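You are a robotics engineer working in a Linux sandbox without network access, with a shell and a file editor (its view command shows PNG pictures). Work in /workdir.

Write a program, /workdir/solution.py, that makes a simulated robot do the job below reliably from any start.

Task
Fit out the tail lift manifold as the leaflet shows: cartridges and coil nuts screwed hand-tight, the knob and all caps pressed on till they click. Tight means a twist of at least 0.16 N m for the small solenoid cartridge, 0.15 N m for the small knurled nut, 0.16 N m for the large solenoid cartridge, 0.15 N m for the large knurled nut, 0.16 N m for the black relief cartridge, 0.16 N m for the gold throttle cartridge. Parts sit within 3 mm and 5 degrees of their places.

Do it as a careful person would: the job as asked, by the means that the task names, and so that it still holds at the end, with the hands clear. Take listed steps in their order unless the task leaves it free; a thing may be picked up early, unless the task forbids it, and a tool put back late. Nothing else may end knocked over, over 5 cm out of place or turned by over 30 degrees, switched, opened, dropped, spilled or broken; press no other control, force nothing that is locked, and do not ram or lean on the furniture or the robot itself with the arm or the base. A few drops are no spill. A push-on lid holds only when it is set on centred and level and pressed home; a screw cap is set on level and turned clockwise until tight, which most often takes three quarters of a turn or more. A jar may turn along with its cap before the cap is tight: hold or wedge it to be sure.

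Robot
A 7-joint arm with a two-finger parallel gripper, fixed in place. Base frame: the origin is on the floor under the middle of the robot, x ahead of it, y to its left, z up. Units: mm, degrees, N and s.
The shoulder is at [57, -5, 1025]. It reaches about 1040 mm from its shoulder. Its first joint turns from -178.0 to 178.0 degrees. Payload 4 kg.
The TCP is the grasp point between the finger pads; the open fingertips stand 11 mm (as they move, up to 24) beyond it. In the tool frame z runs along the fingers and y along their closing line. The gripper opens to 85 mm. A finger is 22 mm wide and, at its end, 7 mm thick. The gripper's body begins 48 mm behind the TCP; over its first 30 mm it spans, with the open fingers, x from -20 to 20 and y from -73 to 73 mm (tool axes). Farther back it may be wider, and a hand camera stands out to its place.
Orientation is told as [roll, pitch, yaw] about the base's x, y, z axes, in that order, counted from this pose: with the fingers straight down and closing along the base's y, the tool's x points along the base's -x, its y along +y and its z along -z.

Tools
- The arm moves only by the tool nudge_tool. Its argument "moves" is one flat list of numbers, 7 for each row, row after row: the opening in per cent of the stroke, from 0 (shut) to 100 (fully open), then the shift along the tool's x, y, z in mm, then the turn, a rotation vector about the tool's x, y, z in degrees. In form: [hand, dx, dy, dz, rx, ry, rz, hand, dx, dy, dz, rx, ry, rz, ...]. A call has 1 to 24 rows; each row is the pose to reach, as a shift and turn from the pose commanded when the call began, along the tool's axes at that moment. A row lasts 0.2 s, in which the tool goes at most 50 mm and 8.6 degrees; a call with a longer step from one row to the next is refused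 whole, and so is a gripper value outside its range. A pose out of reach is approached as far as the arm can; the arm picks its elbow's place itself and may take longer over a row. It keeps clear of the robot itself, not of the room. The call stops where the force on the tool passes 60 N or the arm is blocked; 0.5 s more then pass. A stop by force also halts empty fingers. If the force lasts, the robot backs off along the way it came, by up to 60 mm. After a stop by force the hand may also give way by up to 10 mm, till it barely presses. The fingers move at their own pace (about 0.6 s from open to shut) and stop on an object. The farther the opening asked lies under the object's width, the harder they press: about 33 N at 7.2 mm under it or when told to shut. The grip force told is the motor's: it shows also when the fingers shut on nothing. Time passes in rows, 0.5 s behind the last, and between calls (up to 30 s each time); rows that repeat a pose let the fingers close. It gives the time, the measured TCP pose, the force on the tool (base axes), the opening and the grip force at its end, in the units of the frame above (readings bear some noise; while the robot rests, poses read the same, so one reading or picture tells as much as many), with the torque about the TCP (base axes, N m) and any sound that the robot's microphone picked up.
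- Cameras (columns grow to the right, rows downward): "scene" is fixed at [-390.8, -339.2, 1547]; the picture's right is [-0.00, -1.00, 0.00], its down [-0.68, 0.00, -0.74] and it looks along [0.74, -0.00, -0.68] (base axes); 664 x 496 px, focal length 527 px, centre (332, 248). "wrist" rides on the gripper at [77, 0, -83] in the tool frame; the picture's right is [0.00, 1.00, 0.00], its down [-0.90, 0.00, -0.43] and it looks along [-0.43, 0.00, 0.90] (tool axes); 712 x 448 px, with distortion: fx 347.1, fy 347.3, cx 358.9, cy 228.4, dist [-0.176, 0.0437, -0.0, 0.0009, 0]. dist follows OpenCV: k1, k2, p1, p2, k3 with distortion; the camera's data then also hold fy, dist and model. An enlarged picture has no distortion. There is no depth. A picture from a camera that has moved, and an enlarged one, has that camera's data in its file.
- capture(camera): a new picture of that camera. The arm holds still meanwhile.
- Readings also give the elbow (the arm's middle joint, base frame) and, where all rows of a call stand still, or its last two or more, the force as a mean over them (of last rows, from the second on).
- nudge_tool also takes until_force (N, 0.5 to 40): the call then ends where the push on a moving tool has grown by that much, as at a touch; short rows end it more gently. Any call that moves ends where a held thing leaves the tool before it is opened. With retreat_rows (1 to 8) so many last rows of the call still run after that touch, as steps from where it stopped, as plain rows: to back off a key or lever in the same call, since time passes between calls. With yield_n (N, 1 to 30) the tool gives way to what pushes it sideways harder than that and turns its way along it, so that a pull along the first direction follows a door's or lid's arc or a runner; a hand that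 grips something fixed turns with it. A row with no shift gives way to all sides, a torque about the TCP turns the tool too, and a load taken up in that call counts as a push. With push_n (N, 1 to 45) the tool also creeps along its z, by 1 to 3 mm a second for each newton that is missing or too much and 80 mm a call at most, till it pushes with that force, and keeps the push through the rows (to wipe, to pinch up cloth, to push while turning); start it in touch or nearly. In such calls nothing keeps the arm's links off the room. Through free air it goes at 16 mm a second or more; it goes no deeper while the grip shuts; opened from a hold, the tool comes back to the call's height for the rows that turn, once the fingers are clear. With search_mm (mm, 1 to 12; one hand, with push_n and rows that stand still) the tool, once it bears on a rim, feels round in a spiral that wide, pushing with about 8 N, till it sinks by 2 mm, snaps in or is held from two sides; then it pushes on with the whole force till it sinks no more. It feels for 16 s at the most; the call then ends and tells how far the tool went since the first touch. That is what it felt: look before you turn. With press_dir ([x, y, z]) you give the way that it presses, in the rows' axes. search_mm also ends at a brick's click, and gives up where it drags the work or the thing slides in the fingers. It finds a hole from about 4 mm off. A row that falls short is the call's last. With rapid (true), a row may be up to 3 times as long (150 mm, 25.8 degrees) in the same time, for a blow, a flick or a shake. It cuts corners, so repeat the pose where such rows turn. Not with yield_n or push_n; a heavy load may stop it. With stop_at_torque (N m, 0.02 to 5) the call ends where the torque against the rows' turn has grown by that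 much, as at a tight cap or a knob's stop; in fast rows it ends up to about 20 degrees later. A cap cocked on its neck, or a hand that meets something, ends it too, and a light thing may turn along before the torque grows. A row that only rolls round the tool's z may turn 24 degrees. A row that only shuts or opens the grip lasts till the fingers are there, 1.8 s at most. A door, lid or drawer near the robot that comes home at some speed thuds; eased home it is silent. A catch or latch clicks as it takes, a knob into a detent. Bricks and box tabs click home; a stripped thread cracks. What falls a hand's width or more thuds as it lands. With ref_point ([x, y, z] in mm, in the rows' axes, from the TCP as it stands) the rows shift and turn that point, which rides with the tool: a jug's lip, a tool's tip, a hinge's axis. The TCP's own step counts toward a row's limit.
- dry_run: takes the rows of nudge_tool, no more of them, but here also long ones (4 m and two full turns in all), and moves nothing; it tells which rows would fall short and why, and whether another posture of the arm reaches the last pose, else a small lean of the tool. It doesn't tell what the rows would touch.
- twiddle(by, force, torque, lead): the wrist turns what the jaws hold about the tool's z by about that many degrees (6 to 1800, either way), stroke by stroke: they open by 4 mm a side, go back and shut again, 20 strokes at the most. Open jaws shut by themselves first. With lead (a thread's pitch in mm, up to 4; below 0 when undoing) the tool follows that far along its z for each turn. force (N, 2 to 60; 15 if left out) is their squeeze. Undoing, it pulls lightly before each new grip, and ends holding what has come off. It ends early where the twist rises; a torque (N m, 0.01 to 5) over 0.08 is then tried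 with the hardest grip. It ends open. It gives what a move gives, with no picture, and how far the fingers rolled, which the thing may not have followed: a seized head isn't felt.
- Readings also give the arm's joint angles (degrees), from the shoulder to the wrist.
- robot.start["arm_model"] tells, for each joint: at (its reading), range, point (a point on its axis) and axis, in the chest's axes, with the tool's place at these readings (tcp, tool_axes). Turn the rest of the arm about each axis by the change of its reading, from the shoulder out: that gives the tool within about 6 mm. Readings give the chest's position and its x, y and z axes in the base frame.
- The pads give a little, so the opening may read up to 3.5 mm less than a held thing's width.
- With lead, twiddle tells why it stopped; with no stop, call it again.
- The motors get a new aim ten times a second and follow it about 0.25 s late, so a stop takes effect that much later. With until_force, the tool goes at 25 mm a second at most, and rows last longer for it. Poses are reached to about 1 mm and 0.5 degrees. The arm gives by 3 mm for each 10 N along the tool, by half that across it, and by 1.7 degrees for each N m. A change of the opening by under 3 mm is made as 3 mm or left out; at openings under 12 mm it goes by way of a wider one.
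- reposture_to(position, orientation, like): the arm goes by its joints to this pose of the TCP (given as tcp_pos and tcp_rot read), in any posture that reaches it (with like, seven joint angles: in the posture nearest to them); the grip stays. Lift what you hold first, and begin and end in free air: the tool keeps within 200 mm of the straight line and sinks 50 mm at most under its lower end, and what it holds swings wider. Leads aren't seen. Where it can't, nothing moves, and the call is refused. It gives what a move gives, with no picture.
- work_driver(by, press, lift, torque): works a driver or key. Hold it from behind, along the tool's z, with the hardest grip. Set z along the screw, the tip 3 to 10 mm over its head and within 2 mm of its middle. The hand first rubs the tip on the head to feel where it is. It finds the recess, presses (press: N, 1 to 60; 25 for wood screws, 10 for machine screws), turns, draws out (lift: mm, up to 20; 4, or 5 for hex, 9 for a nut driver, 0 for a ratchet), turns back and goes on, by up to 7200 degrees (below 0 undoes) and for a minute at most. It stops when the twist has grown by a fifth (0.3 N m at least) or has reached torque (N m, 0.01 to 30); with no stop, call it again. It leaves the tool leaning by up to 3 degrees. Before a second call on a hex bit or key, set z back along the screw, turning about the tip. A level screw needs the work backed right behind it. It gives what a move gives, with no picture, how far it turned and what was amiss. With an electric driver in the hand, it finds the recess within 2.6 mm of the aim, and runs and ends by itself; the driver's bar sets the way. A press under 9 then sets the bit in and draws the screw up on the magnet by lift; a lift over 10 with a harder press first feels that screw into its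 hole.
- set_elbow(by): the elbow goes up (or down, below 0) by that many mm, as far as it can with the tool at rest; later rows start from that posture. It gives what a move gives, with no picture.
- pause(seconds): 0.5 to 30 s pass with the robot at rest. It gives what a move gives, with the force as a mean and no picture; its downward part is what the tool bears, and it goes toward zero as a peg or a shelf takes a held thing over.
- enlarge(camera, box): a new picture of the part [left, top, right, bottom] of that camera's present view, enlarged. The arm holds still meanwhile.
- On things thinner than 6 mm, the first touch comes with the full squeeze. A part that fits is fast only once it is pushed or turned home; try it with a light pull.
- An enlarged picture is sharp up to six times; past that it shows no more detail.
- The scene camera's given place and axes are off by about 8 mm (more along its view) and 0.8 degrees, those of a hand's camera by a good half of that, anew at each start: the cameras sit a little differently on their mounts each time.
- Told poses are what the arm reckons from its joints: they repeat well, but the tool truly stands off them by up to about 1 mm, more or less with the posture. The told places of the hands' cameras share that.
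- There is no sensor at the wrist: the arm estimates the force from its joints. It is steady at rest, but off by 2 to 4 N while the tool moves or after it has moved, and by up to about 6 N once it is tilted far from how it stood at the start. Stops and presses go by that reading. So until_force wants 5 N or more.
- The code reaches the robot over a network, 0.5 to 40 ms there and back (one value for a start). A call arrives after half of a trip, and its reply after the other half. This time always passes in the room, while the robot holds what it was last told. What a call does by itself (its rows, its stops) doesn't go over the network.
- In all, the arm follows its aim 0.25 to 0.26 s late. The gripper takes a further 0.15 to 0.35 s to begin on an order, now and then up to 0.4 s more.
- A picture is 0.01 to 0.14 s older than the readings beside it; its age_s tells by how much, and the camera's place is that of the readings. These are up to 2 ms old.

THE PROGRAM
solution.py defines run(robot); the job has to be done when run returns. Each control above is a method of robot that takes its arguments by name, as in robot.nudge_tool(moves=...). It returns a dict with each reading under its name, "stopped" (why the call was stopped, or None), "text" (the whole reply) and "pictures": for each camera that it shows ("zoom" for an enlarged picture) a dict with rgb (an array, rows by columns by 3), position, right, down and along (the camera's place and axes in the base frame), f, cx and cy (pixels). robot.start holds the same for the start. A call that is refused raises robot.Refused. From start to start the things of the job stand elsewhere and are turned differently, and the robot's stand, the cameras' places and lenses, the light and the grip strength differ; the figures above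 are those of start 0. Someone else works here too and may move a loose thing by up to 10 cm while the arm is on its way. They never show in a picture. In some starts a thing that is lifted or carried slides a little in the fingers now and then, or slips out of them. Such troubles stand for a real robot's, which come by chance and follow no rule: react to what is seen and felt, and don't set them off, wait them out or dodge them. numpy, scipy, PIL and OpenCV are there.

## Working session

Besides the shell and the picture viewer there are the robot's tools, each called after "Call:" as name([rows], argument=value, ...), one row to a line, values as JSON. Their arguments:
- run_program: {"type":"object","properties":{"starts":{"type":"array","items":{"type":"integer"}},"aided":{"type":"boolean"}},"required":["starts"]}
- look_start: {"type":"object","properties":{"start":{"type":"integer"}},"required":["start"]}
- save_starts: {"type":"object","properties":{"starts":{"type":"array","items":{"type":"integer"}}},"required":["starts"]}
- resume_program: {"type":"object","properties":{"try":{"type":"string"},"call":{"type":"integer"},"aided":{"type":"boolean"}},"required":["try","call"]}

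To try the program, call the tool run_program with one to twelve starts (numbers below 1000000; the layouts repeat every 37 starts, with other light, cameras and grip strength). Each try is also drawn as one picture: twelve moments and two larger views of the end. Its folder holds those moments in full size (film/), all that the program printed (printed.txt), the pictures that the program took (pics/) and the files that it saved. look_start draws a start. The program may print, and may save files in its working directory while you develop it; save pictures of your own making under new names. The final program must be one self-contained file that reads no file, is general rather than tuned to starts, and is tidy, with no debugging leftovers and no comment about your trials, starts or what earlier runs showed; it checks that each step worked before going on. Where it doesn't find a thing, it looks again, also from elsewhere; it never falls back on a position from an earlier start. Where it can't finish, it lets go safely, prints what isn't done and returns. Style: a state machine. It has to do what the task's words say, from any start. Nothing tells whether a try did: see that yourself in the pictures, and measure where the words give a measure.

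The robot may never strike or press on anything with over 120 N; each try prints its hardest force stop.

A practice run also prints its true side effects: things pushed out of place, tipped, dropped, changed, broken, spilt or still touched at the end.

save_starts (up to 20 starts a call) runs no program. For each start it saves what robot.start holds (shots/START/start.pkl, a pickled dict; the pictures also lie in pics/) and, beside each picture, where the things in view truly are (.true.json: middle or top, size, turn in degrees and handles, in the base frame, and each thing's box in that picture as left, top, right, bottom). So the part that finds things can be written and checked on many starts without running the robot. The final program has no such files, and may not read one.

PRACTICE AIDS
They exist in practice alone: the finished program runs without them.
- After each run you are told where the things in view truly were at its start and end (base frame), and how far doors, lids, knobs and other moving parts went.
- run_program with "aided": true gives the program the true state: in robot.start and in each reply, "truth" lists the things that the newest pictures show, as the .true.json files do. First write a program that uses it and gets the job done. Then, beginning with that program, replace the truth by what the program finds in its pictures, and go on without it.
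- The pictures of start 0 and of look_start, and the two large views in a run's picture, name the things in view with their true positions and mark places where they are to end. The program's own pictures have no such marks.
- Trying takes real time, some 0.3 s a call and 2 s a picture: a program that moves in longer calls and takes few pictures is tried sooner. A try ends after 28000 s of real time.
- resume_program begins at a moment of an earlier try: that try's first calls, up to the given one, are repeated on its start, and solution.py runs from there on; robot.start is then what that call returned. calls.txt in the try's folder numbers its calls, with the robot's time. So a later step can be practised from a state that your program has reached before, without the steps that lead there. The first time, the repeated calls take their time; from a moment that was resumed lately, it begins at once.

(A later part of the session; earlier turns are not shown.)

```bash
cd /workdir && cat src/i_job.py
```

```text
# ---------------------------------------------------------------- the job

PATIENCE = 12       # faults after which a place is given up
STAMINA = 160       # states after which it is given up all the same
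SHIFT = 9000        # seconds after which the whole job is


class Job:
    """The state machine: each state does a piece of the work, checks it and names the next state."""

    def __init__(self, robot):
        self.robot, self.arm = robot, Arm(robot)
        self.mount = inverse(self.arm.tcp) @ View(robot.start['pictures']['wrist']).told
        self.fix, self.gains = np.eye(4), np.ones(3)
        self.manifold = self.bench = None
        self.todo, self.skipped = list(ORDER), []
        self.part = self.hold = self.move = self.goal = self.here = self.lost = None
        self.held = self.aside = self.proof = False
        self.spare, self.trail = [], []
        self.states = self.faults = self.looks = self.asides = self.unloads = 0

    def run(self):
        state = self.locate
        while state:
            self.states += 1
            try:
                if self.states % STAMINA == 0:
                    self.faults = max(self.faults, PATIENCE)
                    raise Fault('the work does not get on')
                state = state()
            except (Fault, self.robot.Refused, ValueError, IndexError, cv2.error) as fault:
                print(f'{self.step if self.bench and self.todo else "manifold"}: {fault}')
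                state = None if state == self.finish else self.recover
        for step in dict.fromkeys(self.skipped + self.todo):
            print(f'Not done: {step}')

    @property
    def step(self):
        return self.todo[0]

    @property
    def above(self):
        """The steps already done whose parts sit on top of this one's."""
        return [step for step in self.bench.fitted if step.place == self.step.place and step.home > self.step.home]

    @property
    def lying_about(self):
        """The kinds of all the parts that are not on the manifold or in the hand."""
        kinds = [step.kind for step in STEPS if step not in self.bench.fitted]
        if self.held:
            kinds.remove(self.part.kind)
        return kinds

    # ------------------------------------------------------------ seeing and moving

    def space(self, without=None):
        return Space(self.arm.chain, self.bench.besides(without) if self.bench else [])

    def view(self, picture=None):
        blocker = Thing(fingers(round(self.arm.width)), self.arm.tcp)
        return View(picture or self.arm.picture(), self.fix, self.gains, [blocker])

    def close_up(self, view, thing, margin=8.):
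        """An enlarged picture of a thing that the view shows."""
        pixels = view.project(thing.cloud)
        half = (np.ptp(pixels, axis=0) / 2 + margin * view.scale(thing.middle)) / view.size
        half = view.size * np.clip(half.max(), 1 / 12, 1 / 2)
        centre = np.clip((pixels.min(0) + pixels.max(0)) / 2, half, view.size - half)
        return self.view(self.arm.picture(frame=[int(value) for value in (*(centre - half), *(centre + half))]))

    def go(self, goal):
        """Bring the hand, and what it holds, through free air to a pose."""
        space, arm = self.space(), self.arm
        load = carry(inverse(self.hold.tool), self.part.shape.cloud[::3]) if self.held else None
        width, speed = max(arm.width, arm.opening), 100 if self.held else 235
        if not self.held and abs(arm.joints[2]) > 40:
            arm.raise_elbow()
        path = (self.held and space.low_route(arm.tcp, arm.joints, goal, width, load, self.bench.top)
                or space.route(arm.tcp, arm.joints, goal, width, load))
        if path and arm.follow(paced(path, speed, 8.2) + [goal]):
            return
        self.check_load()
        if path and 'force' in arm.stopped:
            raise Fault('the hand met something on its way')
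        high = space.raised(goal, max(BENCH + 400 - goal[2, 3], 0))
        joints = arm.chain.posture(high)
        path = (joints is not None and arm.heave(BENCH + 400) and arm.reposture(high, joints)
                and space.route(arm.tcp, arm.joints, goal, width, load))
        if not (path and arm.follow(paced(path, speed, 8.2) + [goal])):
            self.check_load()
            raise Fault('the arm finds no way there')

    def check_load(self):
        if self.held and self.arm.width < self.hold.least - 5:
            self.held, self.part.frame = False, self.arm.tcp @ inverse(self.hold.tool)
            raise self.lose('has slipped out of the fingers')

    def lose(self, how):
        """The fault of a part whose place is no longer known."""
        self.bench.tumbled.add(self.part.kind)
        self.lost, self.bench.loose = self.part, [thing for thing in self.bench.loose if thing is not self.part]
        return Fault(f'the {self.part.kind.name} {how}')

    def look_at(self, point, ways, distance, across=None):
        """A picture of a point from the first of these directions that the arm can take, or None."""
        space, chain = self.space(), self.arm.chain
        for way in ways:
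            flat = unit(np.cross(UP, point - chain.shoulder)) if across is None else across
            for turn in (0, 45, -45, 90, -90, 180) if across is None else (0,):
                right = unit(np.cross(np.cross(way, rot('z', turn) @ -flat), way))
                camera = pose(point + distance * way, np.c_[right, np.cross(-way, right), -way])
                tool = camera @ inverse(self.mount)
                free = lowest(tool, FULL) > 50 and chain.spans(tool, 10) and space.gap(tool, self.arm.opening) > 15
                joints = chain.posture(tool) if free else None
                if joints is not None and (across is not None or chain.plain(joints)):
                    self.go(tool)
                    self.arm.rest()
                    return self.view()
        return None

    def overlook(self, point, across=None, distance=400.):
        """A picture of the bench round a point, from as straight above as the arm can."""
        inward = unit((self.arm.chain.shoulder - point) * (1, 1, 0))
        return self.look_at(point, [unit(UP + inward * slope) for slope in np.arange(0, 1.3, .12)], distance, across)

    def overview(self, rows):
        spots = [(x, y, -HEIGHT) for index, y in enumerate(rows) for x in (-420, -220, 0, 200, 380)[::(-1) ** index]]
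        views = [self.overlook(carry(self.manifold, spot), -self.manifold[:3, 0]) for spot in spots]
        return [view for view in views if view]

    def sighted(self, view):
        """The manifold's pose as this picture has it; as it was surveyed, where the picture shows too little of it."""
        others = [thing for thing in self.bench.besides(self.bench.block) if thing is not self.bench.plate]
        if self.held:
            others.append(Thing(self.part.shape, self.arm.tcp @ inverse(self.hold.tool)))
        pivot = self.step.seat(self.manifold, 0)
        block, share = fit(self.bench.block, [view], (1, 1, 1, .05, .05, .1), (2.5, 1.5, 1), others, pivot)
        return block.frame if share > .3 else self.manifold

    # ------------------------------------------------------------ setting up

    def locate(self):
        """Find the manifold and bring the arm into a plain posture over it."""
        arm, pictures = self.arm, [self.robot.start['pictures'][name] for name in ('scene', 'wrist')]
        arm.grip(FULL)
        for azimuth in (0, -50, 50, -100, 100, None):
            guess = next((frame for frame in (find_manifold(View(p)) for p in pictures) if frame is not None), None)
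            if guess is not None:
                axes = downward(heading(guess[:3, 1]) + 180, 21)
                station = pose(carry(guess, (0, 40, 350)) - axes @ self.mount[:3, 3], axes)
                if self.swing_to(station):
                    self.manifold = find_manifold(View(arm.picture()))
                    if self.manifold is not None:
                        return self.survey
            if azimuth is not None:
                self.swing_to(pose(arm.chain.shoulder + rot('z', azimuth) @ (450, 0, 60), downward(azimuth + 180, 21)))
                pictures = [arm.picture('scene'), arm.picture()]
        print('The manifold is not to be found.')
        return self.finish

    def swing_to(self, tool):
        joints = self.arm.chain.posture(tool)
        arrived = joints is not None and self.arm.reposture(tool, joints)
        self.arm.rest()
        return arrived

    def survey(self):
        """Look over the bench, measure the camera's mount on the manifold and find the parts."""
        self.bench, self.fix, self.gains = None, np.eye(4), np.ones(3)
        views = self.overview((-130, 40))
        self.gains = balance(views)
        views = [view.corrected(self.fix, self.gains) for view in views]
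        self.bench = self.furnish(views)
        near, yaw = [], heading(self.manifold[:3, 1]) + 180
        for x, z, rolls in ((90, 70, (-90, 0, 90)), (0, 135, (130, 0, -130)), (-90, 70, (-90, 0, 90))):
            for roll in rolls:
                tool = pose(carry(self.manifold, (x, -10, z)), downward(yaw + roll))
                if self.arm.chain.spans(tool) and self.arm.chain.posture(tool) is not None:
                    self.go(tool)
                    self.arm.rest()
                    near.append(self.view())
        nipples = [Thing(shape, self.manifold) for shape in NIPPLES]
        self.fix, self.manifold, agreement = calibrate(near, self.manifold, nipples, BENCH + HEIGHT)
        if agreement < .5:
            self.bench = None
            raise Fault('the pictures of the manifold do not agree')
        views, near = ([view.corrected(self.fix, self.gains) for view in group] for group in (views, near))
        self.bench = self.furnish(views)
        self.bench.update(views, self.lying_about)
        if len(self.bench.loose) < len(STEPS):
            self.bench.update(near, self.lying_about)
        return self.choose

    def furnish(self, views):
        leaflet = find_leaflet(views, self.manifold)
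        if leaflet is None:
            leaflet = find_leaflet(self.overview((160,)), self.manifold)
        if leaflet is None:
            self.bench = None
            raise Fault('the leaflet, which the arm has to keep clear of, is not to be found')
        return Bench(self.manifold, leaflet, bench_top(views, self.manifold))

    # ------------------------------------------------------------ fetching a part

    def choose(self):
        if not self.todo or self.arm.reply['time_s'] > SHIFT:
            return self.finish
        if self.step in self.bench.fitted:
            return self.inspect
        parts = [thing for thing in self.bench.loose if thing.kind is self.step.kind]
        if self.lost or not parts:
            return self.seek
        space, self.aside = self.space(), False
        parts = [thing for thing in parts if thing.bottom > LEVELS[-1] - 5] or parts
        for self.part in sorted(parts, key=lambda thing: np.linalg.norm(thing.middle - self.arm.tcp[:3, 3])):
            if self.plan(space):
                return self.approach
        return self.make_room

    def seek(self):
        """Look for a missing part: where it was lost, over the bench, on the manifold and along the bench's edges."""
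        lost, self.lost = self.lost, None
        kind = lost.kind if lost else self.step.kind

        def found(views=()):
            views = [view for view in views if view]
            if views:
                self.bench.update(views, self.lying_about, any_way=True)
            return sum(thing.kind is kind for thing in self.bench.loose) >= self.lying_about.count(kind)

        if found():
            return self.choose
        self.arm.grip(FULL)
        if lost and kind is self.step.kind and self.landed(lost):
            return self.inspect
        if lost:
            spots = np.r_[lost.middle[:2], BENCH] + circle(70, 0, 2) @ self.manifold[:3, :3].T
            if found([self.overlook(spot, distance=330) for spot in spots]):
                return self.choose
        if found(self.overview((30,))):
            return self.choose
        sides = ((-330, 0), (-180, 0), (-90, -90), (90, -90), (180, 0), (90, 90), (-90, 90))
        views = [self.overlook(carry(self.manifold, (*side, -HEIGHT)), distance=260) for side in sides]
        if not found(views):
            charts = [Chart(view, self.bench.top, self.bench.besides(None)) for view in views if view]
            self.bench.loose += filter(None, [rummage(charts, kind, self.bench)])
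        if found() or found(self.overview((-120, 200))):
            return self.choose
        self.faults += 2
        raise Fault(f'the {kind.name} is not to be found')

    def landed(self, lost):
        """Whether a part that was lost over its place has come to rest on it."""
        step = self.step
        part = Thing(step.kind.shape, step.seat(self.manifold, step.rests), step.kind)
        if np.linalg.norm((lost.middle - part.middle)[:2]) > 25 or self.gauge_closely(part) is None:
            return False
        self.bench.fitted[step], self.proof = part, False
        return True

    def seats(self, manifold, height):
        spins = (0,) if self.step.kind.family == 'coil' else range(0, 360, 15)
        return [self.step.seat(manifold, height) @ spun(spin) for spin in spins]

    def destination(self, space, hold, least):
        """The move that sets the part, so held, on its place or else aside on the bench."""
        step = self.step
        if self.aside:
            return space.set_down(hold, self.spare, HOVER, least)
        return space.set_down(hold, self.seats(self.manifold, step.rests), step.meets + 12 - step.rests, least)

    def plan(self, space):
        """Choose how to take the part so that it can also be set down; False where there is no way."""
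        after, known = self.space(without=self.part), {}

        def onward(way, hold):
            key = hold if self.part.kind.family == 'coil' or self.aside else way
            if key not in known:
                known[key] = self.destination(after, hold, 1.5)
            return known[key] and known[key].cost

        self.move = space.pick_up(self.part, self.mount, self.spare if self.aside else self.seats(self.manifold, 0), onward)
        return bool(self.move) and (self.aside or self.move.cost < 60 + 12 * self.faults)

    def plan_aside(self):
        """Choose how to bring the part to a free spot of the bench; False where there is no way."""
        space, self.aside, kind = self.space(), True, self.part.kind
        for tilt in (TOPPLING, 180) if tilt_of(self.part.frame) > 135 and 0 in kind.stable else kind.stable:
            self.spare = self.spare_poses(tilt)
            if self.plan(space):
                return True
        return False

    def make_room(self):
        """The part cannot go straight to its place: set it aside first, or else push it into the open."""
< truncated lines 298-498 >
...- TOPPLING) < 5:
            part.frame = part.kind.resting(*part.middle[:2], BENCH, 90, heading(self.goal[:3, 2])).frame
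        self.let_go(self.move.opening, HOVER)
        if not part.sure:
            raise self.lose('was put down as it hung in the fingers')
        part.sure, self.looks = False, 0
        self.bench.loose.append(part)
        return self.choose

    def let_go(self, opening, rise):
        arm = self.arm
        arm.grip(opening)
        self.held = False
        start, way = arm.aim, upward(arm.aim)
        arm.follow(paced([start, shifted(start, 15 * way)], 50, 8)
                   + paced([shifted(start, 15 * way), shifted(start, max(rise, 20) * way)], 150, 8))

    # ------------------------------------------------------------ fitting it

    def height(self):
        """How high over the block the lower end of the part between the fingers is."""
        return (inverse(self.here) @ self.arm.tcp @ inverse(self.hold.tool))[2, 3]

    def set_on(self):
        """Lower the part on to its place; where it lands on a rim, feel for the way in."""
        arm, step = self.arm, self.step
        is_cap = step.kind.family == 'cap'
        down = step.rests + (7 if is_cap else 2)

        def tool_at(height):
            return shifted(self.goal @ self.hold.tool, (height - step.rests) * UP)

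        def astray():
            return np.linalg.norm((arm.tcp - tool_at(0))[:2, 3]) > 4.5

        arm.clicked = False
        arm.line(tool_at(step.meets + 4), 40, hold=1)
        arm.line(tool_at(step.rests - 2.5), 10, until_force=7)
        for _ in range(2):
            self.check_load()
            if self.height() > down and not astray():
                arm.feel(3, 10)
        self.check_load()
        if astray() or self.height() > (down if is_cap or step.twist else step.meets - 12):
            arm.line(shifted(arm.aim, (step.meets + 14 - self.height()) * UP), 40)
            self.check_load()
            self.faults += 1
            if int(self.faults) % 3:
                return self.carry_over
            raise Fault('the part does not go on')
        if is_cap and not arm.clicked:
            arm.line(tool_at(step.rests - 6), 6, until_force=16)
        height = max(self.height(), step.home)
        self.proof = arm.clicked if is_cap else not step.twist and height < down
        self.bench.fitted[step] = Thing(step.kind.shape, shifted(
            self.manifold @ inverse(self.here) @ self.goal, (height - step.rests) * UP), step.kind)
        self.let_go(self.move.opening, step.kind.length + height - arm.tcp[2, 3] + self.here[2, 3] + 45)
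        if step.twist:
            return self.try_thread if step.kind.family == 'nut' else self.screw
        return self.press if is_cap and not self.proof else self.inspect

    def try_thread(self):
        """A nut that has sunk home without taking any twist has missed its thread: it is the wrong way up."""
        part = self.bench.fitted[self.step]
        self.open_wide()
        offset = self.gauge(part, self.view())
        if offset is None or offset[2] > 2.5:
            return self.screw
        part.frame = flipped(part).frame
        self.faults += 1
        return self.take_off

    def take_off(self):
        """Count a part that does not sit right among the loose ones again."""
        self.part = self.bench.fitted.pop(self.step)
        self.part.sure = True
        self.bench.loose.append(self.part)
        return self.choose

    def open_wide(self):
        self.arm.grip(FULL if self.space().gap(self.arm.tcp, FULL) > 5 else self.arm.opening)

    def press(self):
        """Press the part with the shut fingertips till it clicks."""
        arm, step, part = self.arm, self.step, self.bench.fitted[self.step]
        move = self.space(without=part).set_down(TIPS, self.seats(self.manifold, step.home + step.kind.length), 40, 0)
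        if not move:
            raise Fault('the hand cannot get at the part to press it')
        proud = part.frame[2, 3] - self.manifold[2, 3] - step.home
        self.go(shifted(move.tool, (proud + 30) * UP))
        arm.grip(0)
        arm.clicked = False
        if arm.line(shifted(move.tool, (proud + 4) * UP), 25, until_force=8):
            arm.line(shifted(move.tool, -14 * UP), 6, until_force=min(34 + 3 * self.faults, 40))
        self.proof |= arm.clicked
        arm.line(shifted(arm.aim, 45 * UP), 100)
        return self.inspect

    def straddle(self, part, band, leans, shortest, longest, lead=1.):
        """Bring the open fingers down round a band of a part on its place.

        Gives the opening and the angle through which the hand is free to turn; that share of it lies clockwise."""
        arm, step, space = self.arm, self.step, self.space(without=part)
        low, high, least, sided = band
        width, seat = least * (1.155 if sided else 1), step.seat(self.manifold, step.home)
        opening, reach = width + 9, min(high - low - 3, 24)
        for lean in leans:
            tool = pose((0, 0, high - reach + abs(lean) / 6.3), downward(0, lean)) @ pose((0, 0, -tip(width)))
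            self.hold = Hold(tool, least, width)
            first, last = space.arc(seat, self.hold, opening, longest)
            if last - first >= shortest and hand_gap(tool, width + 4, part.shape.cloud) > .5:
                break
        else:
            raise Fault('the hand has no room to turn the part')

        def tool_at(manifold, rise):
            height = part.frame[2, 3] - self.manifold[2, 3] + rise
            return step.seat(manifold, height) @ spun(first + lead * (last - first)) @ self.hold.tool

        arm.opening = opening + 20
        self.go(tool_at(self.manifold, step.kind.length - high + reach + 12 + 15 * len(self.above)))
        arm.rest()
        self.here = self.sighted(self.view())
        arm.grip(opening)
        if not (arm.line(tool_at(self.here, reach + 4), 40)
                and arm.line(tool_at(self.here, 0), 15, hold=1, until_force=8)):
            raise Fault('the fingers met something on the way down')
        return opening, last - first

    def leave(self, part, opening):
        """Note how far down the part has come, and take the fingers off it."""
        step = self.step
        part.frame = step.seat(self.manifold, max(self.height(), step.home))
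        self.let_go(opening, step.kind.length - self.hold.tool[2, 3] + 40 + 15 * len(self.above))

    def wind_back(self, start):
        """Turn the open hand anticlockwise round the part to a pose that it started from."""
        angle = (20 - heading((self.arm.tcp[:3, :3] @ start[:3, :3].T)[:, 0])) % 360 - 20
        if angle > 1:
            self.arm.wind(self.step.seat(self.here, 0), angle, 24, 0)
        self.arm.line(start, 20)

    def screw(self):
        """Run the part down its thread, by its stem where it has a long one."""
        arm, step, part = self.arm, self.step, self.bench.fitted[self.step]
        opening, _ = self.straddle(part, step.kind.bands[-1] if step.kind.length > 100 else step.kind.head, (0,), 120, 240)
        start, left, turned, down = arm.aim, self.height() - step.home, 0., False
        while not down and turned < 360 * (left + 2) / LEAD:
            turned += max(arm.twiddle(720, .2), 90)
            down, empty = bool(arm.stopped), arm.width < 3
            self.wind_back(shifted(start, -min(LEAD * turned / 360, left) * UP))
        self.leave(part, opening)
        return self.tighten if down and not empty else self.inspect

    def tighten(self):
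        """Turn the part by its head, in slow strokes, till two in a row are stopped by the twist."""
        arm, step, part = self.arm, self.step, self.bench.fitted[self.step]
        opening, stroke = self.straddle(part, step.kind.head, (0, 25, -25, 32, -32), 40, 80)
        seat, start, stops = step.seat(self.here, 0), arm.aim, 0
        for _ in range(12):
            arm.grip(0)
            width = arm.width
            if not self.hold.fits(width):
                break
            arm.wind(seat, -stroke, 2.5, -LEAD * stroke / 360, stop_at_torque=step.twist)
            stops = stops + 1 if 'torque' in arm.stopped else 0
            angle = -heading((arm.tcp[:3, :3] @ start[:3, :3].T)[:, 0])
            arm.grip(opening)
            if stops == 2 or self.height() < step.home - 2:
                break
            start = shifted(start, -LEAD * angle / 360 * UP)
            self.wind_back(start)
        self.proof = stops == 2
        self.leave(part, opening)
        return self.try_thread if step.kind.family == 'nut' and not self.proof and self.hold.fits(width) else self.inspect

    def align(self):
        """Turn a coil on its stem till its plug points to the leaflet; a nut on it is tried again afterwards."""
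        arm, step, part = self.arm, self.step, self.bench.fitted[self.step]
        angle = -heading((inverse(self.manifold) @ part.frame)[:3, 0])
        opening, arc = self.straddle(part, (step.kind.length / 2 + 8, *step.kind.head[1:]), (0, 15, -15), 30, 60, .5)
        arm.grip(0)
        arm.wind(step.seat(self.here, 0), np.clip(angle, -arc / 2, arc / 2), 1, 0, stop_at_torque=.25)
        self.leave(part, opening)
        self.todo[1:1] = [nut for nut in self.above if nut not in self.todo]
        self.proof = False
        return self.inspect

    def gauge(self, part, view):
        """How far a picture shows the part off its home, as a shift and a turn; None where it does not show it."""
        step, others = self.step, self.bench.besides(part)
        home = step.seat(self.sighted(view), step.home)
        proud = part.frame[2, 3] - self.manifold[2, 3] - step.home
        guesses = [Thing(part.shape, home @ pose((0, 0, lift)) @ spun(spin), part.kind)
                   for lift in {0, 3, 6, 10, round(proud)}
                   for spin in ((0, 20, 40) if part.kind.family == 'cartridge' else (0,))]
        close = self.close_up(view, Thing(part.shape, shifted(home, proud / 2 * UP)), 10 + abs(proud) / 2)
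        seen, share = max((fit(guess, [close], (.4, .4, 1.5, 1, 1, 5), (2, 1, .6), others, guess.frame) for guess in guesses),
                          key=lambda result: result[1] - (result[0].frame[2, 3] - home[2, 3]) / 200)
        if part.kind.family == 'coil':
            seen = flanked(plugged(seen, [close], others, 180), close)
            seen, share = fit(seen, [close], (.4, .4, .4, 0, 0, 0), (1, .6), others)
        if share < .55:
            return None
        offset = inverse(home) @ seen.frame
        part.frame = step.seat(self.manifold, step.home) @ offset
        return np.r_[offset[:3, 3], tilt_of(offset), heading(offset[:3, 0]) * (part.kind.family == 'coil')]

    def gauge_closely(self, part):
        """Gauge a part from where it shows best, or else from elsewhere."""
        from_above = part.kind.family == 'coil'
        for slopes in ((-.15, 0, .15, .3, .5), (.3, .5, -.3)) if from_above else ((1, .6, .3), (.3, 0, .6)):
            ways = [self.manifold[:3, :3] @ unit(rot('z', turn) @ (0, -slope, 1))
                    for slope in slopes for turn in (0, 30, -30, 60, -60)]
            view = self.look_at(part.middle, ways, 190)
            offset = view and self.gauge(part, view)
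            if offset is not None:
                return offset
        return None

    def inspect(self):
        """See that the part sits home, from the side where there is doubt; if it does not, work on it again."""
        step, part = self.step, self.bench.fitted[self.step]
        family = part.kind.family

        def seated(offset):
            return offset is not None and (abs(offset) < (2, 2, 4.5 if family == 'coil' else 2, 4, 3.5)).all()

        self.open_wide()
        offset = None if family == 'coil' else self.gauge(part, self.view())
        if not (seated(offset) and self.proof):
            closer = self.gauge_closely(part)
            offset = offset if closer is None else closer
        if (seated(offset) and family in ('spacer', 'coil')
                or self.proof and (offset is None or seated(offset) or self.faults > PATIENCE / 2)):
            part.frame = step.seat(self.manifold, step.home) @ spun(heading((inverse(self.manifold) @ part.frame)[:3, 0]))
            self.move_on(self.todo[1:])
            return self.choose
        self.faults += 1
        if family == 'coil' and offset is not None and seated(offset * (1, 1, 1, 1, .05)) and self.faults < 5:
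            return self.align
        if self.above:
            print(f'{step}: it may not sit quite right')
            self.move_on(self.todo[1:])
            return self.choose
        if self.faults > PATIENCE:
            raise Fault('the part does not go home')
        if offset is None:
            self.part = self.bench.fitted.pop(step)
            raise self.lose('is not on its place')
        if step.twist and (self.proof or offset[2] < step.rests - step.home - 1.5):
            return self.screw if offset[2] > 1 else self.tighten
        if family == 'cap' and (self.proof or offset[3] < 6 and self.faults < 3):
            return self.press
        return self.take_off

    # ------------------------------------------------------------ trouble, and the end

    def recover(self):
        """Get clear after a fault and try again; give up a place after too many."""
        self.faults, self.looks = self.faults + 1, 0
        if self.held:
            return self.unload
        if self.faults > PATIENCE:
            if not (self.bench and self.todo):
                return self.finish
            self.skipped += [step for step in self.todo if step.place == self.step.place]
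            self.move_on([step for step in self.todo if step not in self.skipped])
        self.rise(max(70 - lowest(self.arm.tcp, self.arm.width), 30))
        return self.choose if self.bench else self.locate

    def move_on(self, todo):
        self.todo, self.trail = todo, []
        self.states = self.faults = self.looks = self.asides = 0

    def rise(self, height):
        self.arm.line(self.space().raised(self.arm.aim, height), 80)

    def unload(self):
        """Find a spot on the bench for a part that cannot go to its place as it is held."""
        space, self.aside, tilts = self.space(), True, self.part.kind.stable
        tilts += (TOPPLING, 180) * (0 in tilts)
        self.unloads += 1
        for lift, tilt in product((0, 5, 12), tilts) if self.unloads < 4 else ():
            self.spare = [shifted(frame, lift * UP) for frame in self.spare_poses(tilt)]
            if self.destination(space, self.hold, -.5):
                return self.carry_over
        self.held = False
        self.arm.line(shifted(self.arm.aim, (BENCH - self.arm.aim[2, 3]) * UP), 12, until_force=6)
        self.part.frame = self.arm.tcp @ inverse(self.hold.tool)
        self.let_go(self.hold.width + 10, HOVER)
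        raise self.lose('had to be put down where it was')

    def finish(self):
        """Take the hand clear."""
        self.rise(100)


def run(robot):
    Job(robot).run()
```

```bash
cd /workdir && sed -n 296,500p src/i_job.py
```

```text
    def make_room(self):
        """The part cannot go straight to its place: set it aside first, or else push it into the open."""
        aside = self.asides < 4 and self.plan_aside()
        self.faults += .5 if aside else .2
        if self.faults > PATIENCE:
            raise Fault('the part lies where the hand cannot take it')
        return self.approach if aside else self.shove

    def clear_round(self):
        """Set aside one of the parts that hem this one in."""
        hemmed, tree = self.part, cKDTree(self.part.cloud)
        gaps = {thing: tree.query(thing.cloud)[0].min() for thing in self.bench.loose if thing is not hemmed}
        for self.part in sorted(gaps, key=gaps.get):
            if gaps[self.part] < 45 and self.plan_aside():
                return self.approach
        self.part = hemmed
        raise self.lose('lies where the hand cannot get at it')

    def shove(self):
        """Push the part along the bench with the shut fingertips."""
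        arm, part = self.arm, self.part
        repeats = sum(np.linalg.norm(part.middle - spot) < 12 for spot in self.trail)
        found = self.space(without=part).way_out(part, self.bench.top, repeats % 4 * 2)
        if not found:
            return self.clear_round
        move, shift, on_top = found
        self.asides = 0
        arm.opening = FULL
        self.go(move.above(HOVER))
        arm.rest()
        before = part.middle
        self.bench.update([self.view()], self.lying_about)
        if part not in self.bench.loose or np.linalg.norm(part.middle - before) > 4:
            return self.choose
        self.trail.append(before)
        arm.grip(0)
        if arm.line(move.above(8), 25, until_force=8) and arm.line(move.above(-6 * on_top), 7, until_force=6) != on_top:
            if on_top:
                arm.stroke(shift, 10)
            else:
                arm.line(shifted(arm.aim, shift), 20, until_force=12)
            part.frame = shifted(part.frame, .9 * (arm.tcp - move.tool)[:3, 3] * (1, 1, 0))
        arm.line(shifted(arm.aim, HOVER * UP), 60)
        arm.grip(FULL)
        self.bench.update([self.view()], self.lying_about, any_way=True)
        return self.choose

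    def spare_poses(self, tilt):
        """Poses for the part on a free spot of the bench within easy reach."""
        spots = carry(self.manifold, list(product(range(-500, 501, 20), range(-300, 301, 20), (10 - HEIGHT,))))
        outward = spots - self.arm.chain.shoulder
        room = np.minimum(self.space(without=self.part).tree.query(spots)[0], -1.3 * beyond(self.bench.top, spots))
        best = (np.minimum(room, 110) - np.maximum(abs(np.hypot(*outward[:, :2].T) - 540) - 70, 0) / 2
                - np.linalg.norm(spots - self.part.middle, axis=1) / 40
                - 200 * (self.bench.level_at(spots) != BENCH)).argmax()
        turns = range(0, 360, 15) if tilt % 180 == 0 else heading(outward[best]) + np.arange(90, 271, 30)
        frames = [self.part.kind.resting(*spots[best, :2], BENCH, tilt, turn).frame for turn in turns]
        if tilt % 180 and self.part.kind.family != 'coil':
            frames = [frame @ spun(spin) for frame in frames for spin in range(0, 360, 30)]
        return frames

    def approach(self):
        """Hover over the part and see whether it is still where, and what, it was taken for."""
        part, arm, move = self.part, self.arm, self.move
        if part.kind.family == 'cap' and not part.sure:
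            return self.examine
        arm.opening = min(move.opening + 30, FULL)
        self.go(move.above(HOVER))
        arm.rest()
        view, before = self.view(), part.frame
        self.bench.update([view], self.lying_about)
        if part not in self.bench.loose:
            raise self.lose('is no longer there')
        others = self.bench.besides(part)
        charts = [Chart(picture, self.bench.top, others) for picture in (view, self.close_up(view, part, 14))]
        closer, share = settle(resolve(part, charts, others, True)[0], [charts[1].view], others, (1, .7))
        if share < .3:
            raise self.lose('is not what lies there')
        turned = closer.frame[:3, 2] @ before[:3, 2] < -.7 and part.kind.family != 'cartridge'
        part.frame = (flipped(closer) if turned else closer).frame
        tool, change = part.frame @ move.hold.tool, untwist(inverse(before) @ part.frame)
        part.sure &= tilt_of(twist(change)) < 30
        lift = max(FLOOR - lowest(tool, move.hold.width), 0)
        move.tool = shifted(tool, lift * UP)
        if (abs(change[:3]).max() < 15 and abs(change[3:]).max() < 8 and lift < 1.5
                and (part.sure or part.kind.family != 'cap') and self.space().entry(move.tool, (move.opening,), HOVER, .3)):
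            return self.take
        self.looks += 1
        if self.looks > 4:
            raise Fault(f'the pose of the {part.kind.name} stays unclear')
        return self.approach if self.plan(self.space()) else self.choose

    def examine(self):
        """See which end of a cap is the open one."""
        part = self.part
        others, axis = self.bench.besides(part), part.frame[:3, 2]
        if 45 < tilt_of(part.frame) < 135:
            ways = [unit(UP + slope * side * rot('z', turn) @ axis)
                    for slope in (.8, .55) for turn in (0, 25, -25) for side in (1, -1)]
        else:
            ways = [unit(UP + point) for radius in (.01, .3, .6) for point in circle(radius, 0, 6)]
        rims = carry(part.frame, np.r_[circle(part.kind.girth, 0), circle(part.kind.girth, part.kind.length)])
        ways.sort(key=lambda way: np.any([other.shape.hides(other.frame, part.middle + 200 * way, rims)
                                          for other in others], 0).sum() // 4)
        view = self.look_at(part.middle, ways[self.looks % 3:], 200)
        if view:
            self.bench.update([view], self.lying_about)
        if not view or part not in self.bench.loose:
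            raise self.lose('is not to be seen')
        close = self.close_up(view, part)
        charts = [Chart(picture, self.bench.top, others) for picture in (view, close)]
        part.frame = resolve(part, charts, others, True)[0].frame
        eye = carry(inverse(part.frame), view.eye)
        mouth = hollow(close, part, others)
        if (mouth > .5) != (eye[2] < 0):
            part.frame = flipped(part).frame
        self.looks += 1
        part.sure = abs(unit(eye)[2]) > .38 and abs(mouth - .5) > .15 or self.looks > 2
        return self.choose

    def take(self):
        """Go down round the part, shut the fingers on it and lift it."""
        part, arm, move = self.part, self.arm, self.move
        self.asides += self.aside
        arm.grip(move.opening)
        if not (arm.follow(paced([arm.aim, move.above(HOVER - 1), move.above(36)], 100, 8))
                and arm.line(move.above(3), 25, until_force=8)):
            raise self.lose('has something in its way')
        view, others, shift = self.view(), self.bench.besides(part), np.zeros(3)
        if view.shows(part.cloud, others).mean() > .6:
            seen, share = settle(part, [view], others, (2, 1))
            if share < .25:
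                raise self.lose('is not between the fingers')
            shift = ((seen.middle - part.middle) * (1, 1, 0)).clip(-2, 2)
        arm.line(shifted(move.tool, shift), 10, hold=1, until_force=7)
        arm.grip(0)
        self.hold = Hold(inverse(shifted(part.frame, shift)) @ arm.tcp, move.hold.least, move.hold.width)
        if not (self.hold.fits(arm.width) and arm.line(shifted(arm.aim, 8 * upward(move.tool)), 25, until_force=20)):
            arm.grip(move.opening)
            raise self.lose('does not come up with the fingers')
        self.bench.loose.remove(part)
        self.held, self.unloads = True, 0
        arm.line(move.above(25), 60)
        self.check_load()
        return self.carry_over

    def measure_hold(self, view):
        """See how the part now sits in the fingers; False where it is not to be made out."""
        tcp, kind = self.arm.tcp, self.part.kind
        guess = Thing(kind.shape, tcp @ inverse(self.hold.tool), kind)
        close, pivot = self.close_up(view, guess, 12), tcp @ pose((0, 0, tip(self.hold.width) - 6))
        best = (guess, 0)
        for reach, swing in ((1.5, 0), (4, 0), (9, 0), *product((5,), (10, -10, 20, -20, 30, -30, 42, -42))):
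            seen = Thing(kind.shape, pivot @ pose(axes=rot('y', swing)) @ inverse(pivot) @ guess.frame, kind)
            spread = reach / 1.5
            seen, _ = fit(seen, [close], (spread, .7, spread, .3, 1.5 * spread, .3), (reach, reach / 2, 1), (), pivot)
            if kind.family == 'coil':
                seen = plugged(seen, [close], (), 9)
            elif kind.family == 'cartridge':
                turned = [Thing(kind.shape, seen.frame @ spun(spin), kind) for spin in (0, 20, -20)]
                seen, _ = max((fit(thing, [close], (.1, .1, .1, 0, 0, 5), (2, 1), (), seen.frame) for thing in turned),
                              key=lambda result: result[1])
            best = max(best, fit(seen, [close], (.7, .5, .7, .3, 1, .3), (.6, .4), (), pivot), key=lambda result: result[1])
            if best[1] > .75 - abs(swing) / 200:
                break
        if best[1] < .66 - .06 * min(self.faults, 5):
            return False
        self.hold = Hold(inverse(best[0].frame) @ tcp, self.hold.least, self.hold.width)
        return True

    def carry_over(self):
        """Carry the part over its place and line it up there by eye."""
        arm, space = self.arm, self.space()
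        self.move = self.destination(space, self.hold, -.5)
        if not self.move:
            raise Fault('the part cannot be set down as it is held')
        self.go(shifted(self.move.tool, (HOVER / 2 if self.aside else self.step.meets + 14 - self.step.rests) * UP))
        arm.rest()
        self.check_load()
        view, self.goal = self.view(), self.move.tool @ inverse(self.hold.tool)
        self.part.sure = self.measure_hold(view)
        slide = untwist(inverse(self.move.tool) @ self.goal @ self.hold.tool)
        if np.linalg.norm(slide[3:]) > 7 and self.looks < 3:
            self.looks += 1
            return self.carry_over
        if self.aside:
            return self.put_aside
        if not self.part.sure:
            raise Fault('the part is not to be made out in the fingers')
        if space.gap(self.goal @ self.hold.tool, self.hold.width) < -.5:
            raise Fault('the part has slid too far in the fingers')
        self.here = self.sighted(view)
        self.goal = self.here @ inverse(self.manifold) @ self.goal
        return self.set_on

    def put_aside(self):
        """Lower the part till it touches the bench, and let it go."""
        arm, part, tool = self.arm, self.part, self.goal @ self.hold.tool
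        if arm.line(shifted(tool, 6 * UP), 20, until_force=7):
            arm.line(shifted(tool, -14 * UP), 7, until_force=6)
        self.check_load()
        part.frame = self.goal
        if abs(tilt_of(self.goal) - TOPPLING) < 5:
            part.frame = part.kind.resting(*part.middle[:2], BENCH, 90, heading(self.goal[:3, 2])).frame
        self.let_go(self.move.opening, HOVER)
```

```bash
cd /workdir && cat src/h_plan.py
```

```text
# ---------------------------------------------------------------- planning

ALLOWANCE = np.array([0, 0, 1, 2, 2, 2, 4, 4, 5, 5, 6, 10.])
FLOOR = 2.8
HOVER = 66.


@lru_cache(None)
def hand_corners(width):
    boxes = hand(width).reshape(-1, 2, 3)
    picks = np.array(list(product((0, 1), repeat=3)))
    corners = boxes[:, picks, np.arange(3)]
    return np.concatenate([corners, corners * (1, -1, 1)], 1)


def hand_gap(tool, width, points):
    """How near the points come to the hand."""
    local = np.float32(tool[:3, :3].T) @ np.asarray(points, np.float32).T - np.float32(tool[:3, 3] @ tool[:3, :3])[:, None]
    local[1] = abs(local[1])
    x, y, z = local
    local = local[:, (z < 48) & (y < 98) & (x > -84) & (x < 126) & ((z < -24) | (abs(x) < 42) & (y < width / 2 + 56))]
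    boxes = np.float32(hand(round(width)))
    outside = local - local.clip(boxes[:, :3, None], boxes[:, 3:, None])
    return (np.sqrt(np.einsum('bkn,bkn->bn', outside, outside).min(1, initial=900)) - ALLOWANCE).min()


def lowest(tools, width):
    """How high the hand stands over the bench."""
    heights = np.einsum('...k,bck->...bc', tools[..., 2, :3], hand_corners(round(width))).min(-1) - ALLOWANCE
    return heights.min(-1) + tools[..., 2, 3] - BENCH


def upward(tool):
    """The way up that keeps a thing between the open fingers."""
    return unit(UP - tool[2, 1] * tool[:3, 1])


@dataclass(eq=False)
class Hold:
    """The tool's pose in the frame of a part, and the least and most that the part measures between the fingers."""
    tool: np.ndarray
    least: float
    width: float
    cost: float = 0.

    def fits(self, opening):
        return self.least - 4 < opening < self.width + 1.5


TIPS = Hold(pose((0, 0, tip(0)), downward(0)), 0, 0)


@lru_cache(None)
def holds(kind):
    """Ways to hold a kind of part, each of which may also be spun about its axis."""
    found, off_centre = [], 5 if kind.girth > 10 else 7
    leans = np.r_[np.arange(-60, 61, 7.5), np.arange(75, 300, 15)]
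    for low, high, least, sided in kind.bands:
        width, line = least * (1.155 if sided else 1), np.outer(np.arange(low + .5, high), UP)
        heights = np.linspace(low + 4, high - 1.5, 5 if high - low < 20 else 7)
        for height, lean, depth, aside in product(heights, leans, (3.5, 7), (0, -off_centre, off_centre)):
            tool = pose((0, 0, height), downward(0, lean)) @ pose((aside, 0, depth - tip(width)))
            x, _, z = carry(inverse(tool), line).T
            purchase = np.minimum(11 - abs(x), np.minimum(tip(width) - z, z - tip(width) + 37)).clip(0, 5).sum() / 5
            if purchase > 2 and (lean % 180 or depth < 5) and hand_gap(tool, width + 4, kind.core.cloud) > .5:
                lever = abs(height - 45) / 4 + 4 * (not sided) if kind.family == 'cartridge' else 0
                found.append(Hold(tool, least, width, 60 / min(purchase, 18) + abs(aside) + lever))
    for depth in (6, 3, -2) if kind.length < FULL - 12 else ():
        tool = pose((0, 0, kind.length / 2), rot('x', 90)) @ pose((0, 0, depth - tip(kind.length)))
        if depth > 0 or kind.family != 'cartridge':
            found.append(Hold(tool, kind.length, kind.length, 20 - depth))
    return found


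@dataclass(eq=False)
class Move:
    """A pose for the hand, to be reached from above with that opening."""
    tool: np.ndarray
    opening: float
    cost: float
    hold: Hold = None

    def above(self, height):
        return shifted(self.tool, height * upward(self.tool))


def tilt_cost(tools):
    tilts = np.degrees(np.arccos(np.clip(-tools[..., 2, 2], -1, 1)))
    return np.where(tilts < 63, tilts ** 2 / 250 + np.minimum(tilts, 7) / 3, np.inf)


class Space:
    """The room that the robot's reach and the things on the bench leave for the hand."""

    def __init__(self, chain, things):
        column = [circle(80, z, 24, chain.points[0]) for z in np.arange(BENCH, chain.shoulder[2] + 60, 20)]
        self.chain, self.things = chain, things
        self.points = np.float32(np.concatenate(column + [thing.cloud for thing in things]))
        self.tree = cKDTree(self.points[sum(map(len, column)):] if things else [(0, 0, 0)])
        self.walls = [(inverse(thing.frame), solid) for thing in things if thing.kind is None
                      for solid in thing.shape.solids if solid.sharp.all()]

    def gap(self, tool, width):
        gap = hand_gap(tool, width, self.points)
        corners = carry(tool, hand_corners(round(width)))
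        for frame, solid in self.walls if 0 < gap < 8 else ():
            outside = (carry(frame, corners) @ solid.normals.T - solid.offsets).max(-1)
            gap = min(gap, (outside.min(1) - ALLOWANCE).min())
        return gap

    def forearm_gap(self, joints):
        points = self.chain.forward(joints)[1]
        return self.tree.query(np.linspace(points[:, 3], points[:, 5], 8), distance_upper_bound=120)[0].min() - 60

    def entry(self, tool, openings, rise, least):
        """The move down to a pose with the first opening that leaves room to spare, or else the least gap; or None."""
        best = None
        for opening in openings:
            gap = np.inf
            for lift in (0, *np.arange(10, rise, 18), rise):
                gap = min(gap, self.gap(shifted(tool, lift * upward(tool)), opening))
                if gap < least:
                    break
            else:
                cost = max(6.5 - gap, 0) ** 2 / 3 + (openings[0] - opening) / 2
                best = Move(tool, opening, cost) if best is None or cost < best.cost else best
                if gap > 5:
                    break
        joints = best and self.chain.posture(tool)
        if joints is None or not self.chain.spans(best.above(rise)) or self.forearm_gap(joints) < 10:
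            return None
        best.cost += abs(joints[6]) / 60 + max(30 - self.chain.room(joints), 0) / 3 + max(20 - abs(joints[5]), 0) / 5
        return best

    def cheapest(self, tools, costs, judge, width, floor=FLOOR):
        """The cheapest of the moves that judge makes of these poses, given by their numbers; or None."""
        usable = self.chain.spans(tools, 4) & (lowest(tools, width) > floor)
        stretch = self.chain.stretch(tools)
        costs = costs + tilt_cost(tools) + np.maximum(np.maximum(stretch - SPAN[1], SPAN[0] - stretch) + 30, 0) / 4
        best, since, usable = None, 0, usable & np.isfinite(costs)
        for index in np.flatnonzero(usable)[np.argsort(costs[usable])]:
            if best and (costs[index] > best.cost or since > 60):
                break
            move, since = judge(index), since + bool(best)
            if move and (best is None or move.cost + costs[index] < best.cost):
                best = move
                best.cost += costs[index]
        return best

    def set_down(self, hold, frames, rise, least):
        """The best move that brings a part, so held, into one of these poses."""
        tools, openings = np.array(frames) @ hold.tool, (hold.width + 10, hold.width + 5)
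        return self.cheapest(tools, np.zeros(len(tools)), lambda index: self.entry(tools[index], openings, rise, least),
                             hold.width, FLOOR + least - 1.5)

    def pick_up(self, thing, mount, goals, onward):
        """The best move to take a part by a hold for which onward gives a cost, not None; it carries that hold."""
        ways, spins = holds(thing.kind), np.array([spun(spin) for spin in range(0, 360, 15)])
        tools = (thing.frame @ spins @ np.array([way.tool for way in ways])[:, None]).reshape(-1, 4, 4)
        slopes = np.degrees(np.arcsin(abs(tools[:, 2, 1]).clip(0, 1)))
        later = tilt_cost(np.array(goals)[:, None] @ np.array([way.tool for way in ways])).min(0)
        costs = np.repeat([way.cost for way in ways] + later, len(spins)) + np.where(slopes < 38, .6 * slopes, np.inf)
        keep = np.flatnonzero(np.isfinite(costs))
        others, cloud = [other for other in self.things if other is not thing], thing.cloud
        near = [other for other in others if np.linalg.norm(other.middle - thing.middle) < other.shape.radius + 120]
        beside = np.concatenate([np.zeros((0, 3))] + [other.cloud for other in near])
        beside = beside[np.linalg.norm(beside - thing.middle, axis=1) < thing.shape.radius + 25]

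        def judge(index):
            tool, way = tools[keep[index]], ways[keep[index] // len(spins)]
            if (lowest(tool, way.width + 12) < FLOOR - 1 or hand_gap(tool, way.width + 4, cloud) < .5
                    or hand_gap(tool, way.least, beside) < 1.5):
                return None
            move = self.entry(tool, (way.width + 16, way.width + 11, way.width + 6), HOVER, 1.5)
            hold = Hold(inverse(thing.frame) @ tool, way.least, way.width, way.cost)
            further = move and onward(way, hold)
            if further is None:
                return None
            eye = (move.above(HOVER) @ mount)[:3, 3]
            hidden = np.any([other.shape.hides(other.frame, eye, cloud[::9]) for other in near] + [cloud[::9, 0] > np.inf], 0)
            plug = 6 * (1 - hold.tool[1, 0]) * (thing.kind.family == 'coil')
            move.cost, move.hold = move.cost + further - later[keep[index] // len(spins)] + 25 * hidden.mean() + plug, hold
            return move

        return self.cheapest(tools[keep], costs[keep], judge, min(way.width for way in ways))

    def arc(self, seat, hold, opening, longest):
        """The widest range of spins, up to the longest, through which the hand can turn a part in this seat."""
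        spins, rolls = np.arange(0, 360, 10), []
        for spin in spins:
            tool = seat @ spun(spin) @ hold.tool
            free = self.chain.spans(tool, 15) and self.gap(tool, opening) > 2
            joints = self.chain.posture(tool) if free else None
            rolls.append(np.nan if joints is None or self.chain.room(joints) < 22 else joints[6])
        rolls, found = np.tile(rolls, 2), []
        for first in range(len(spins)):
            count = np.argmin(np.r_[abs(np.diff(rolls[first:first + 1 + longest // 10])) < 40, False])
            found += [(count, -abs(rolls[first:first + count + 1]).max(), spins[first])] * bool(count)
        count, _, first = max(found, default=(0, 0, 0))
        return first, first + 10 * count

    def raised(self, tool, rise):
        """A pose so much higher, leant in or out where the reach asks for it."""
        tool = shifted(tool, rise * UP)
        for _ in range(40 * bool(rise)):
            if self.chain.spans(tool, 8):
                break
            tool = self.leant(tool, tool[:3, 3], 5 if self.chain.stretch(tool) > np.mean(SPAN) else -5)
        return tool

    def room(self, tool, width, load):
        """How near the hand and the points of its load come to anything, and how high over the bench they are."""
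        if load is None:
            return self.gap(tool, width), lowest(tool, width)
        points = carry(tool, load)
        return (min(self.gap(tool, width), self.tree.query(points, distance_upper_bound=40)[0].min()),
                min(lowest(tool, width), points[:, 2].min() - BENCH))

    def route(self, start, joints, goal, width, load):
        """A free path to the goal for the hand and its load, over whatever is in the way; or None."""
        needs = np.minimum(np.minimum(self.room(start, width, load), self.room(goal, width, load)) - 2, (18, 60))
        rises = (0, 40, 90, 160, 260)
        firsts = [self.chain.solve(self.raised(start, rise), [joints]) for rise in rises]
        lasts = [self.chain.posture(self.raised(goal, rise), joints) for rise in rises]
        for up, down in sorted(product(range(len(rises)), repeat=2), key=lambda pair: rises[pair[0]] + rises[pair[1]]):
            if not firsts[up][1][0] or lasts[down] is None:
                continue
            postures = sweep(firsts[up][0][0], lasts[down])
            path = [*between(start, self.raised(start, rises[up]), np.linspace(0, 1, 1 + rises[up] // 20)),
                    *self.chain.forward(postures)[0][1:-1],
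                    *between(goal, self.raised(goal, rises[down]), np.linspace(0, 1, 1 + rises[down] // 20))[::-1]]
            gaps = np.full(len(path), needs[0])
            middle = np.arange(rises[up] // 20, len(path) - rises[down] // 20)
            gaps[middle] = np.minimum(needs[0] + 4 * np.minimum(middle, len(path) - 1 - middle), 18)
            if self.forearm_gap(postures) > 10 and all(
                    (np.array(self.room(path[index], width, load)) >= (gaps[index], needs[1])).all()
                    for index in np.random.default_rng(0).permutation(len(path))):
                return path
        return None

    def lane(self, start, goal, girth, top, step=10.):
        """A line between two points, seen from above, that keeps a thing over bare bench and away from its edges."""
        xs, ys = (np.arange(min(ends) - 200, max(ends) + 200, step) for ends in zip(start[:2], goal[:2]))
        spots = np.array(list(product(xs, ys)))
        room = cKDTree(self.points[:, :2]).query(spots)[0] - girth
        reach = np.linalg.norm(spots - self.chain.shoulder[:2], axis=1)
        cost = (1 + 8 * np.clip(1 - room / 25, 0, 1) + np.maximum(beyond(top, spots) + 80, 0) / 10
                + np.maximum(abs(reach - 500) - 170, 0) / 5)
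        grid = cKDTree(spots)
        pairs = grid.query_pairs(2.3 * step, output_type='ndarray')
        weights = cost[pairs].sum(1) * np.linalg.norm(spots[pairs[:, 0]] - spots[pairs[:, 1]], axis=1)
        first, last = grid.query([start[:2], goal[:2]])[1]
        _, onward = dijkstra(coo_matrix((weights, pairs.T), (len(spots),) * 2), False, last, return_predecessors=True)
        line = [first]
        while line[-1] != last:
            line.append(onward[line[-1]])
        return np.r_[[start[:2]], gaussian_filter1d(spots[line], 1, axis=0, mode='nearest')[1:-1], [goal[:2]]]

    def low_route(self, start, joints, goal, width, load, top):
        """A path on which a load would not fall far: along its lane, and no higher than it has to be; or None."""
        last = self.chain.posture(goal, joints)
        if last is None:
            return None
        middle = load.mean(0)
        line = self.lane(carry(start, middle), carry(goal, middle), np.ptp(carry(goal, load)[:, :2], axis=0).max() / 2, top)
        along = np.r_[0, np.cumsum(np.linalg.norm(np.diff(line, axis=0), axis=1) + 1e-3)]
        postures = sweep(joints, last, int(along[-1] / 12))
        stations = np.linspace(0, along[-1], len(postures))
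        tools = self.chain.forward(postures)[0]
        tools[0], tools[-1] = start, goal
        tools[:, :2, 3] = np.transpose([np.interp(stations, along, values) for values in line.T]) - tools[:, :2, :3] @ middle
        apart = abs(stations - stations[:, None])
        for _ in range(5):
            for tool in tools:
                tool[2, 3] += 22 - self.room(tool, width, load)[1]
                while self.room(tool, width, load)[0] < 13 and tool[2, 3] < BENCH + 330:
                    tool[2, 3] += 10
            tools[[0, -1], 2, 3] = np.maximum(tools[[0, -1], 2, 3], (start[2, 3], goal[2, 3]))
            tools[:, 2, 3] = (tools[:, 2, 3] - 1.8 * np.maximum(apart - 13, 0)).max(1)
            stretch = self.chain.stretch(tools)
            over, under = ((excess + 22 - .8 * apart).max(1).clip(0) for excess in (stretch - SPAN[1], SPAN[0] - stretch))
            if self.chain.spans(tools, 12)[1:-1].all():
                break
            draws = (over - under).clip(-2 * apart[[0, -1]].min(0), 2 * apart[[0, -1]].min(0))
            tools = np.array([self.leant(tool, carry(tool, middle), draw) for tool, draw in zip(tools, draws)])
        postures, reached = self.chain.solve(tools, postures)
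        if (reached.all() and self.chain.spans(tools).all() and self.chain.room(postures).min() > 3
                and abs(np.diff(postures, axis=0)).max() < 15 and self.forearm_gap(postures) > 10
                and min(self.room(tool, width, load)[0] for tool in tools) > 10):
            return [start, *tools, goal]
        return None

    def leant(self, tool, pivot, draw):
        """The pose leant about a point, so that the wrist comes that much nearer to the shoulder."""
        wrist = carry(tool, (0, 0, -WRIST))
        axis = np.cross(wrist - pivot, unit(self.chain.shoulder - wrist))
        return twist(np.r_[pivot, np.degrees(draw * axis / max(axis @ axis, 1e4))]) @ shifted(tool, -pivot)

    def handiness(self, thing):
        """How much room, up to 5 mm, a plain grip would have round a part, however a push may turn it."""
        low, high, least, _ = thing.kind.head
        grip = np.r_[carry(thing.frame, (0, 0, (low + high) / 2))[:2], thing.bottom + 6]
        tool = pose(grip + tip(least) * UP, downward(heading(thing.frame[:3, 2])))
        stretch = self.chain.stretch(tool)
        tool = self.leant(tool, grip, stretch - np.clip(stretch, SPAN[0] + 20, SPAN[1] - 20))
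        gaps = np.array([min(self.gap(tool @ spun(turn), least + 14), 5) for turn in range(0, 360, 45)])
        gaps = gaps.reshape(2, 4).max(0)
        return gaps @ (.4, .2, .2, .2) if thing.lying else gaps.max()

    def way_out(self, thing, top, skip):
        """How the shut fingertips can bring a thing into the open, by pushing it from behind or else from on top.

        Gives their move down, their shift from there and whether they are on top; or None."""
        kind, cloud = thing.kind, thing.cloud
        crown = carry(thing.frame, (0, 0, (kind.head[0] + kind.head[1]) / 2))
        crown[2] = cloud[np.linalg.norm((cloud - crown)[:, :2], axis=1) < 13, 2].max()

        def merit(shift):
            room = np.array([np.minimum(self.tree.query(cloud[::3] + share * shift)[0], 45) for share in middles(8, 1)])
            reach = np.linalg.norm((crown + shift - self.chain.shoulder)[:2])
            return (12 * self.handiness(thing.moved(shift)) + room[-1].mean() / 2 + 12 * min(room.min(), 4)
                    - np.linalg.norm(shift) / 6 - max(abs(reach - 510) - 190, 0) / 2
                    - max(beyond(top, crown + shift) + 70, 0))

        ways = [max(((merit(way * length), *way * length) for length in (25, 45, 70, 100, 135, 175))) for way in circle(1)]
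        shifts = [np.array(way[1:]) for way in sorted(ways, reverse=True)[skip:skip + 9]]
        for first, on_top, longest, rank in product((0, 3, 6), (False, True), (70, 35), range(3)):
            way, length = unit(shifts[first + rank]), min(np.linalg.norm(shifts[first + rank]), longest)
            x, y, _ = ((cloud - crown) @ rot('z', heading(way))).T
            behind = np.r_[crown[:2], thing.bottom] + way * (x[abs(y) < 15].min() - 17)
            spots = [(crown if on_top else behind + (FLOOR + 1 + abs(lean) / 5) * UP, lean) for lean in (0, 12, -12, 25, -25)]
            frames = [pose(spot, rot('z', heading(way) + yaw) @ rot('y', lean))
                      for spot, lean in spots for yaw in range(0, 360, 30 if on_top else 90)]
            shift = way * (length if on_top else length + 8)
            clear = [frame for frame in frames if (on_top or hand_gap(frame @ TIPS.tool, 0, cloud) > 2)
                     and self.chain.spans(shifted(frame, shift) @ TIPS.tool, 5)
                     and all(self.gap(shifted(frame, share * shift) @ TIPS.tool, 0) > 2 for share in (.25, .5, .75, 1))]
            move = clear and self.set_down(TIPS, clear, HOVER, 1.5)
            if move:
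                return move, shift, on_top
        return None
```

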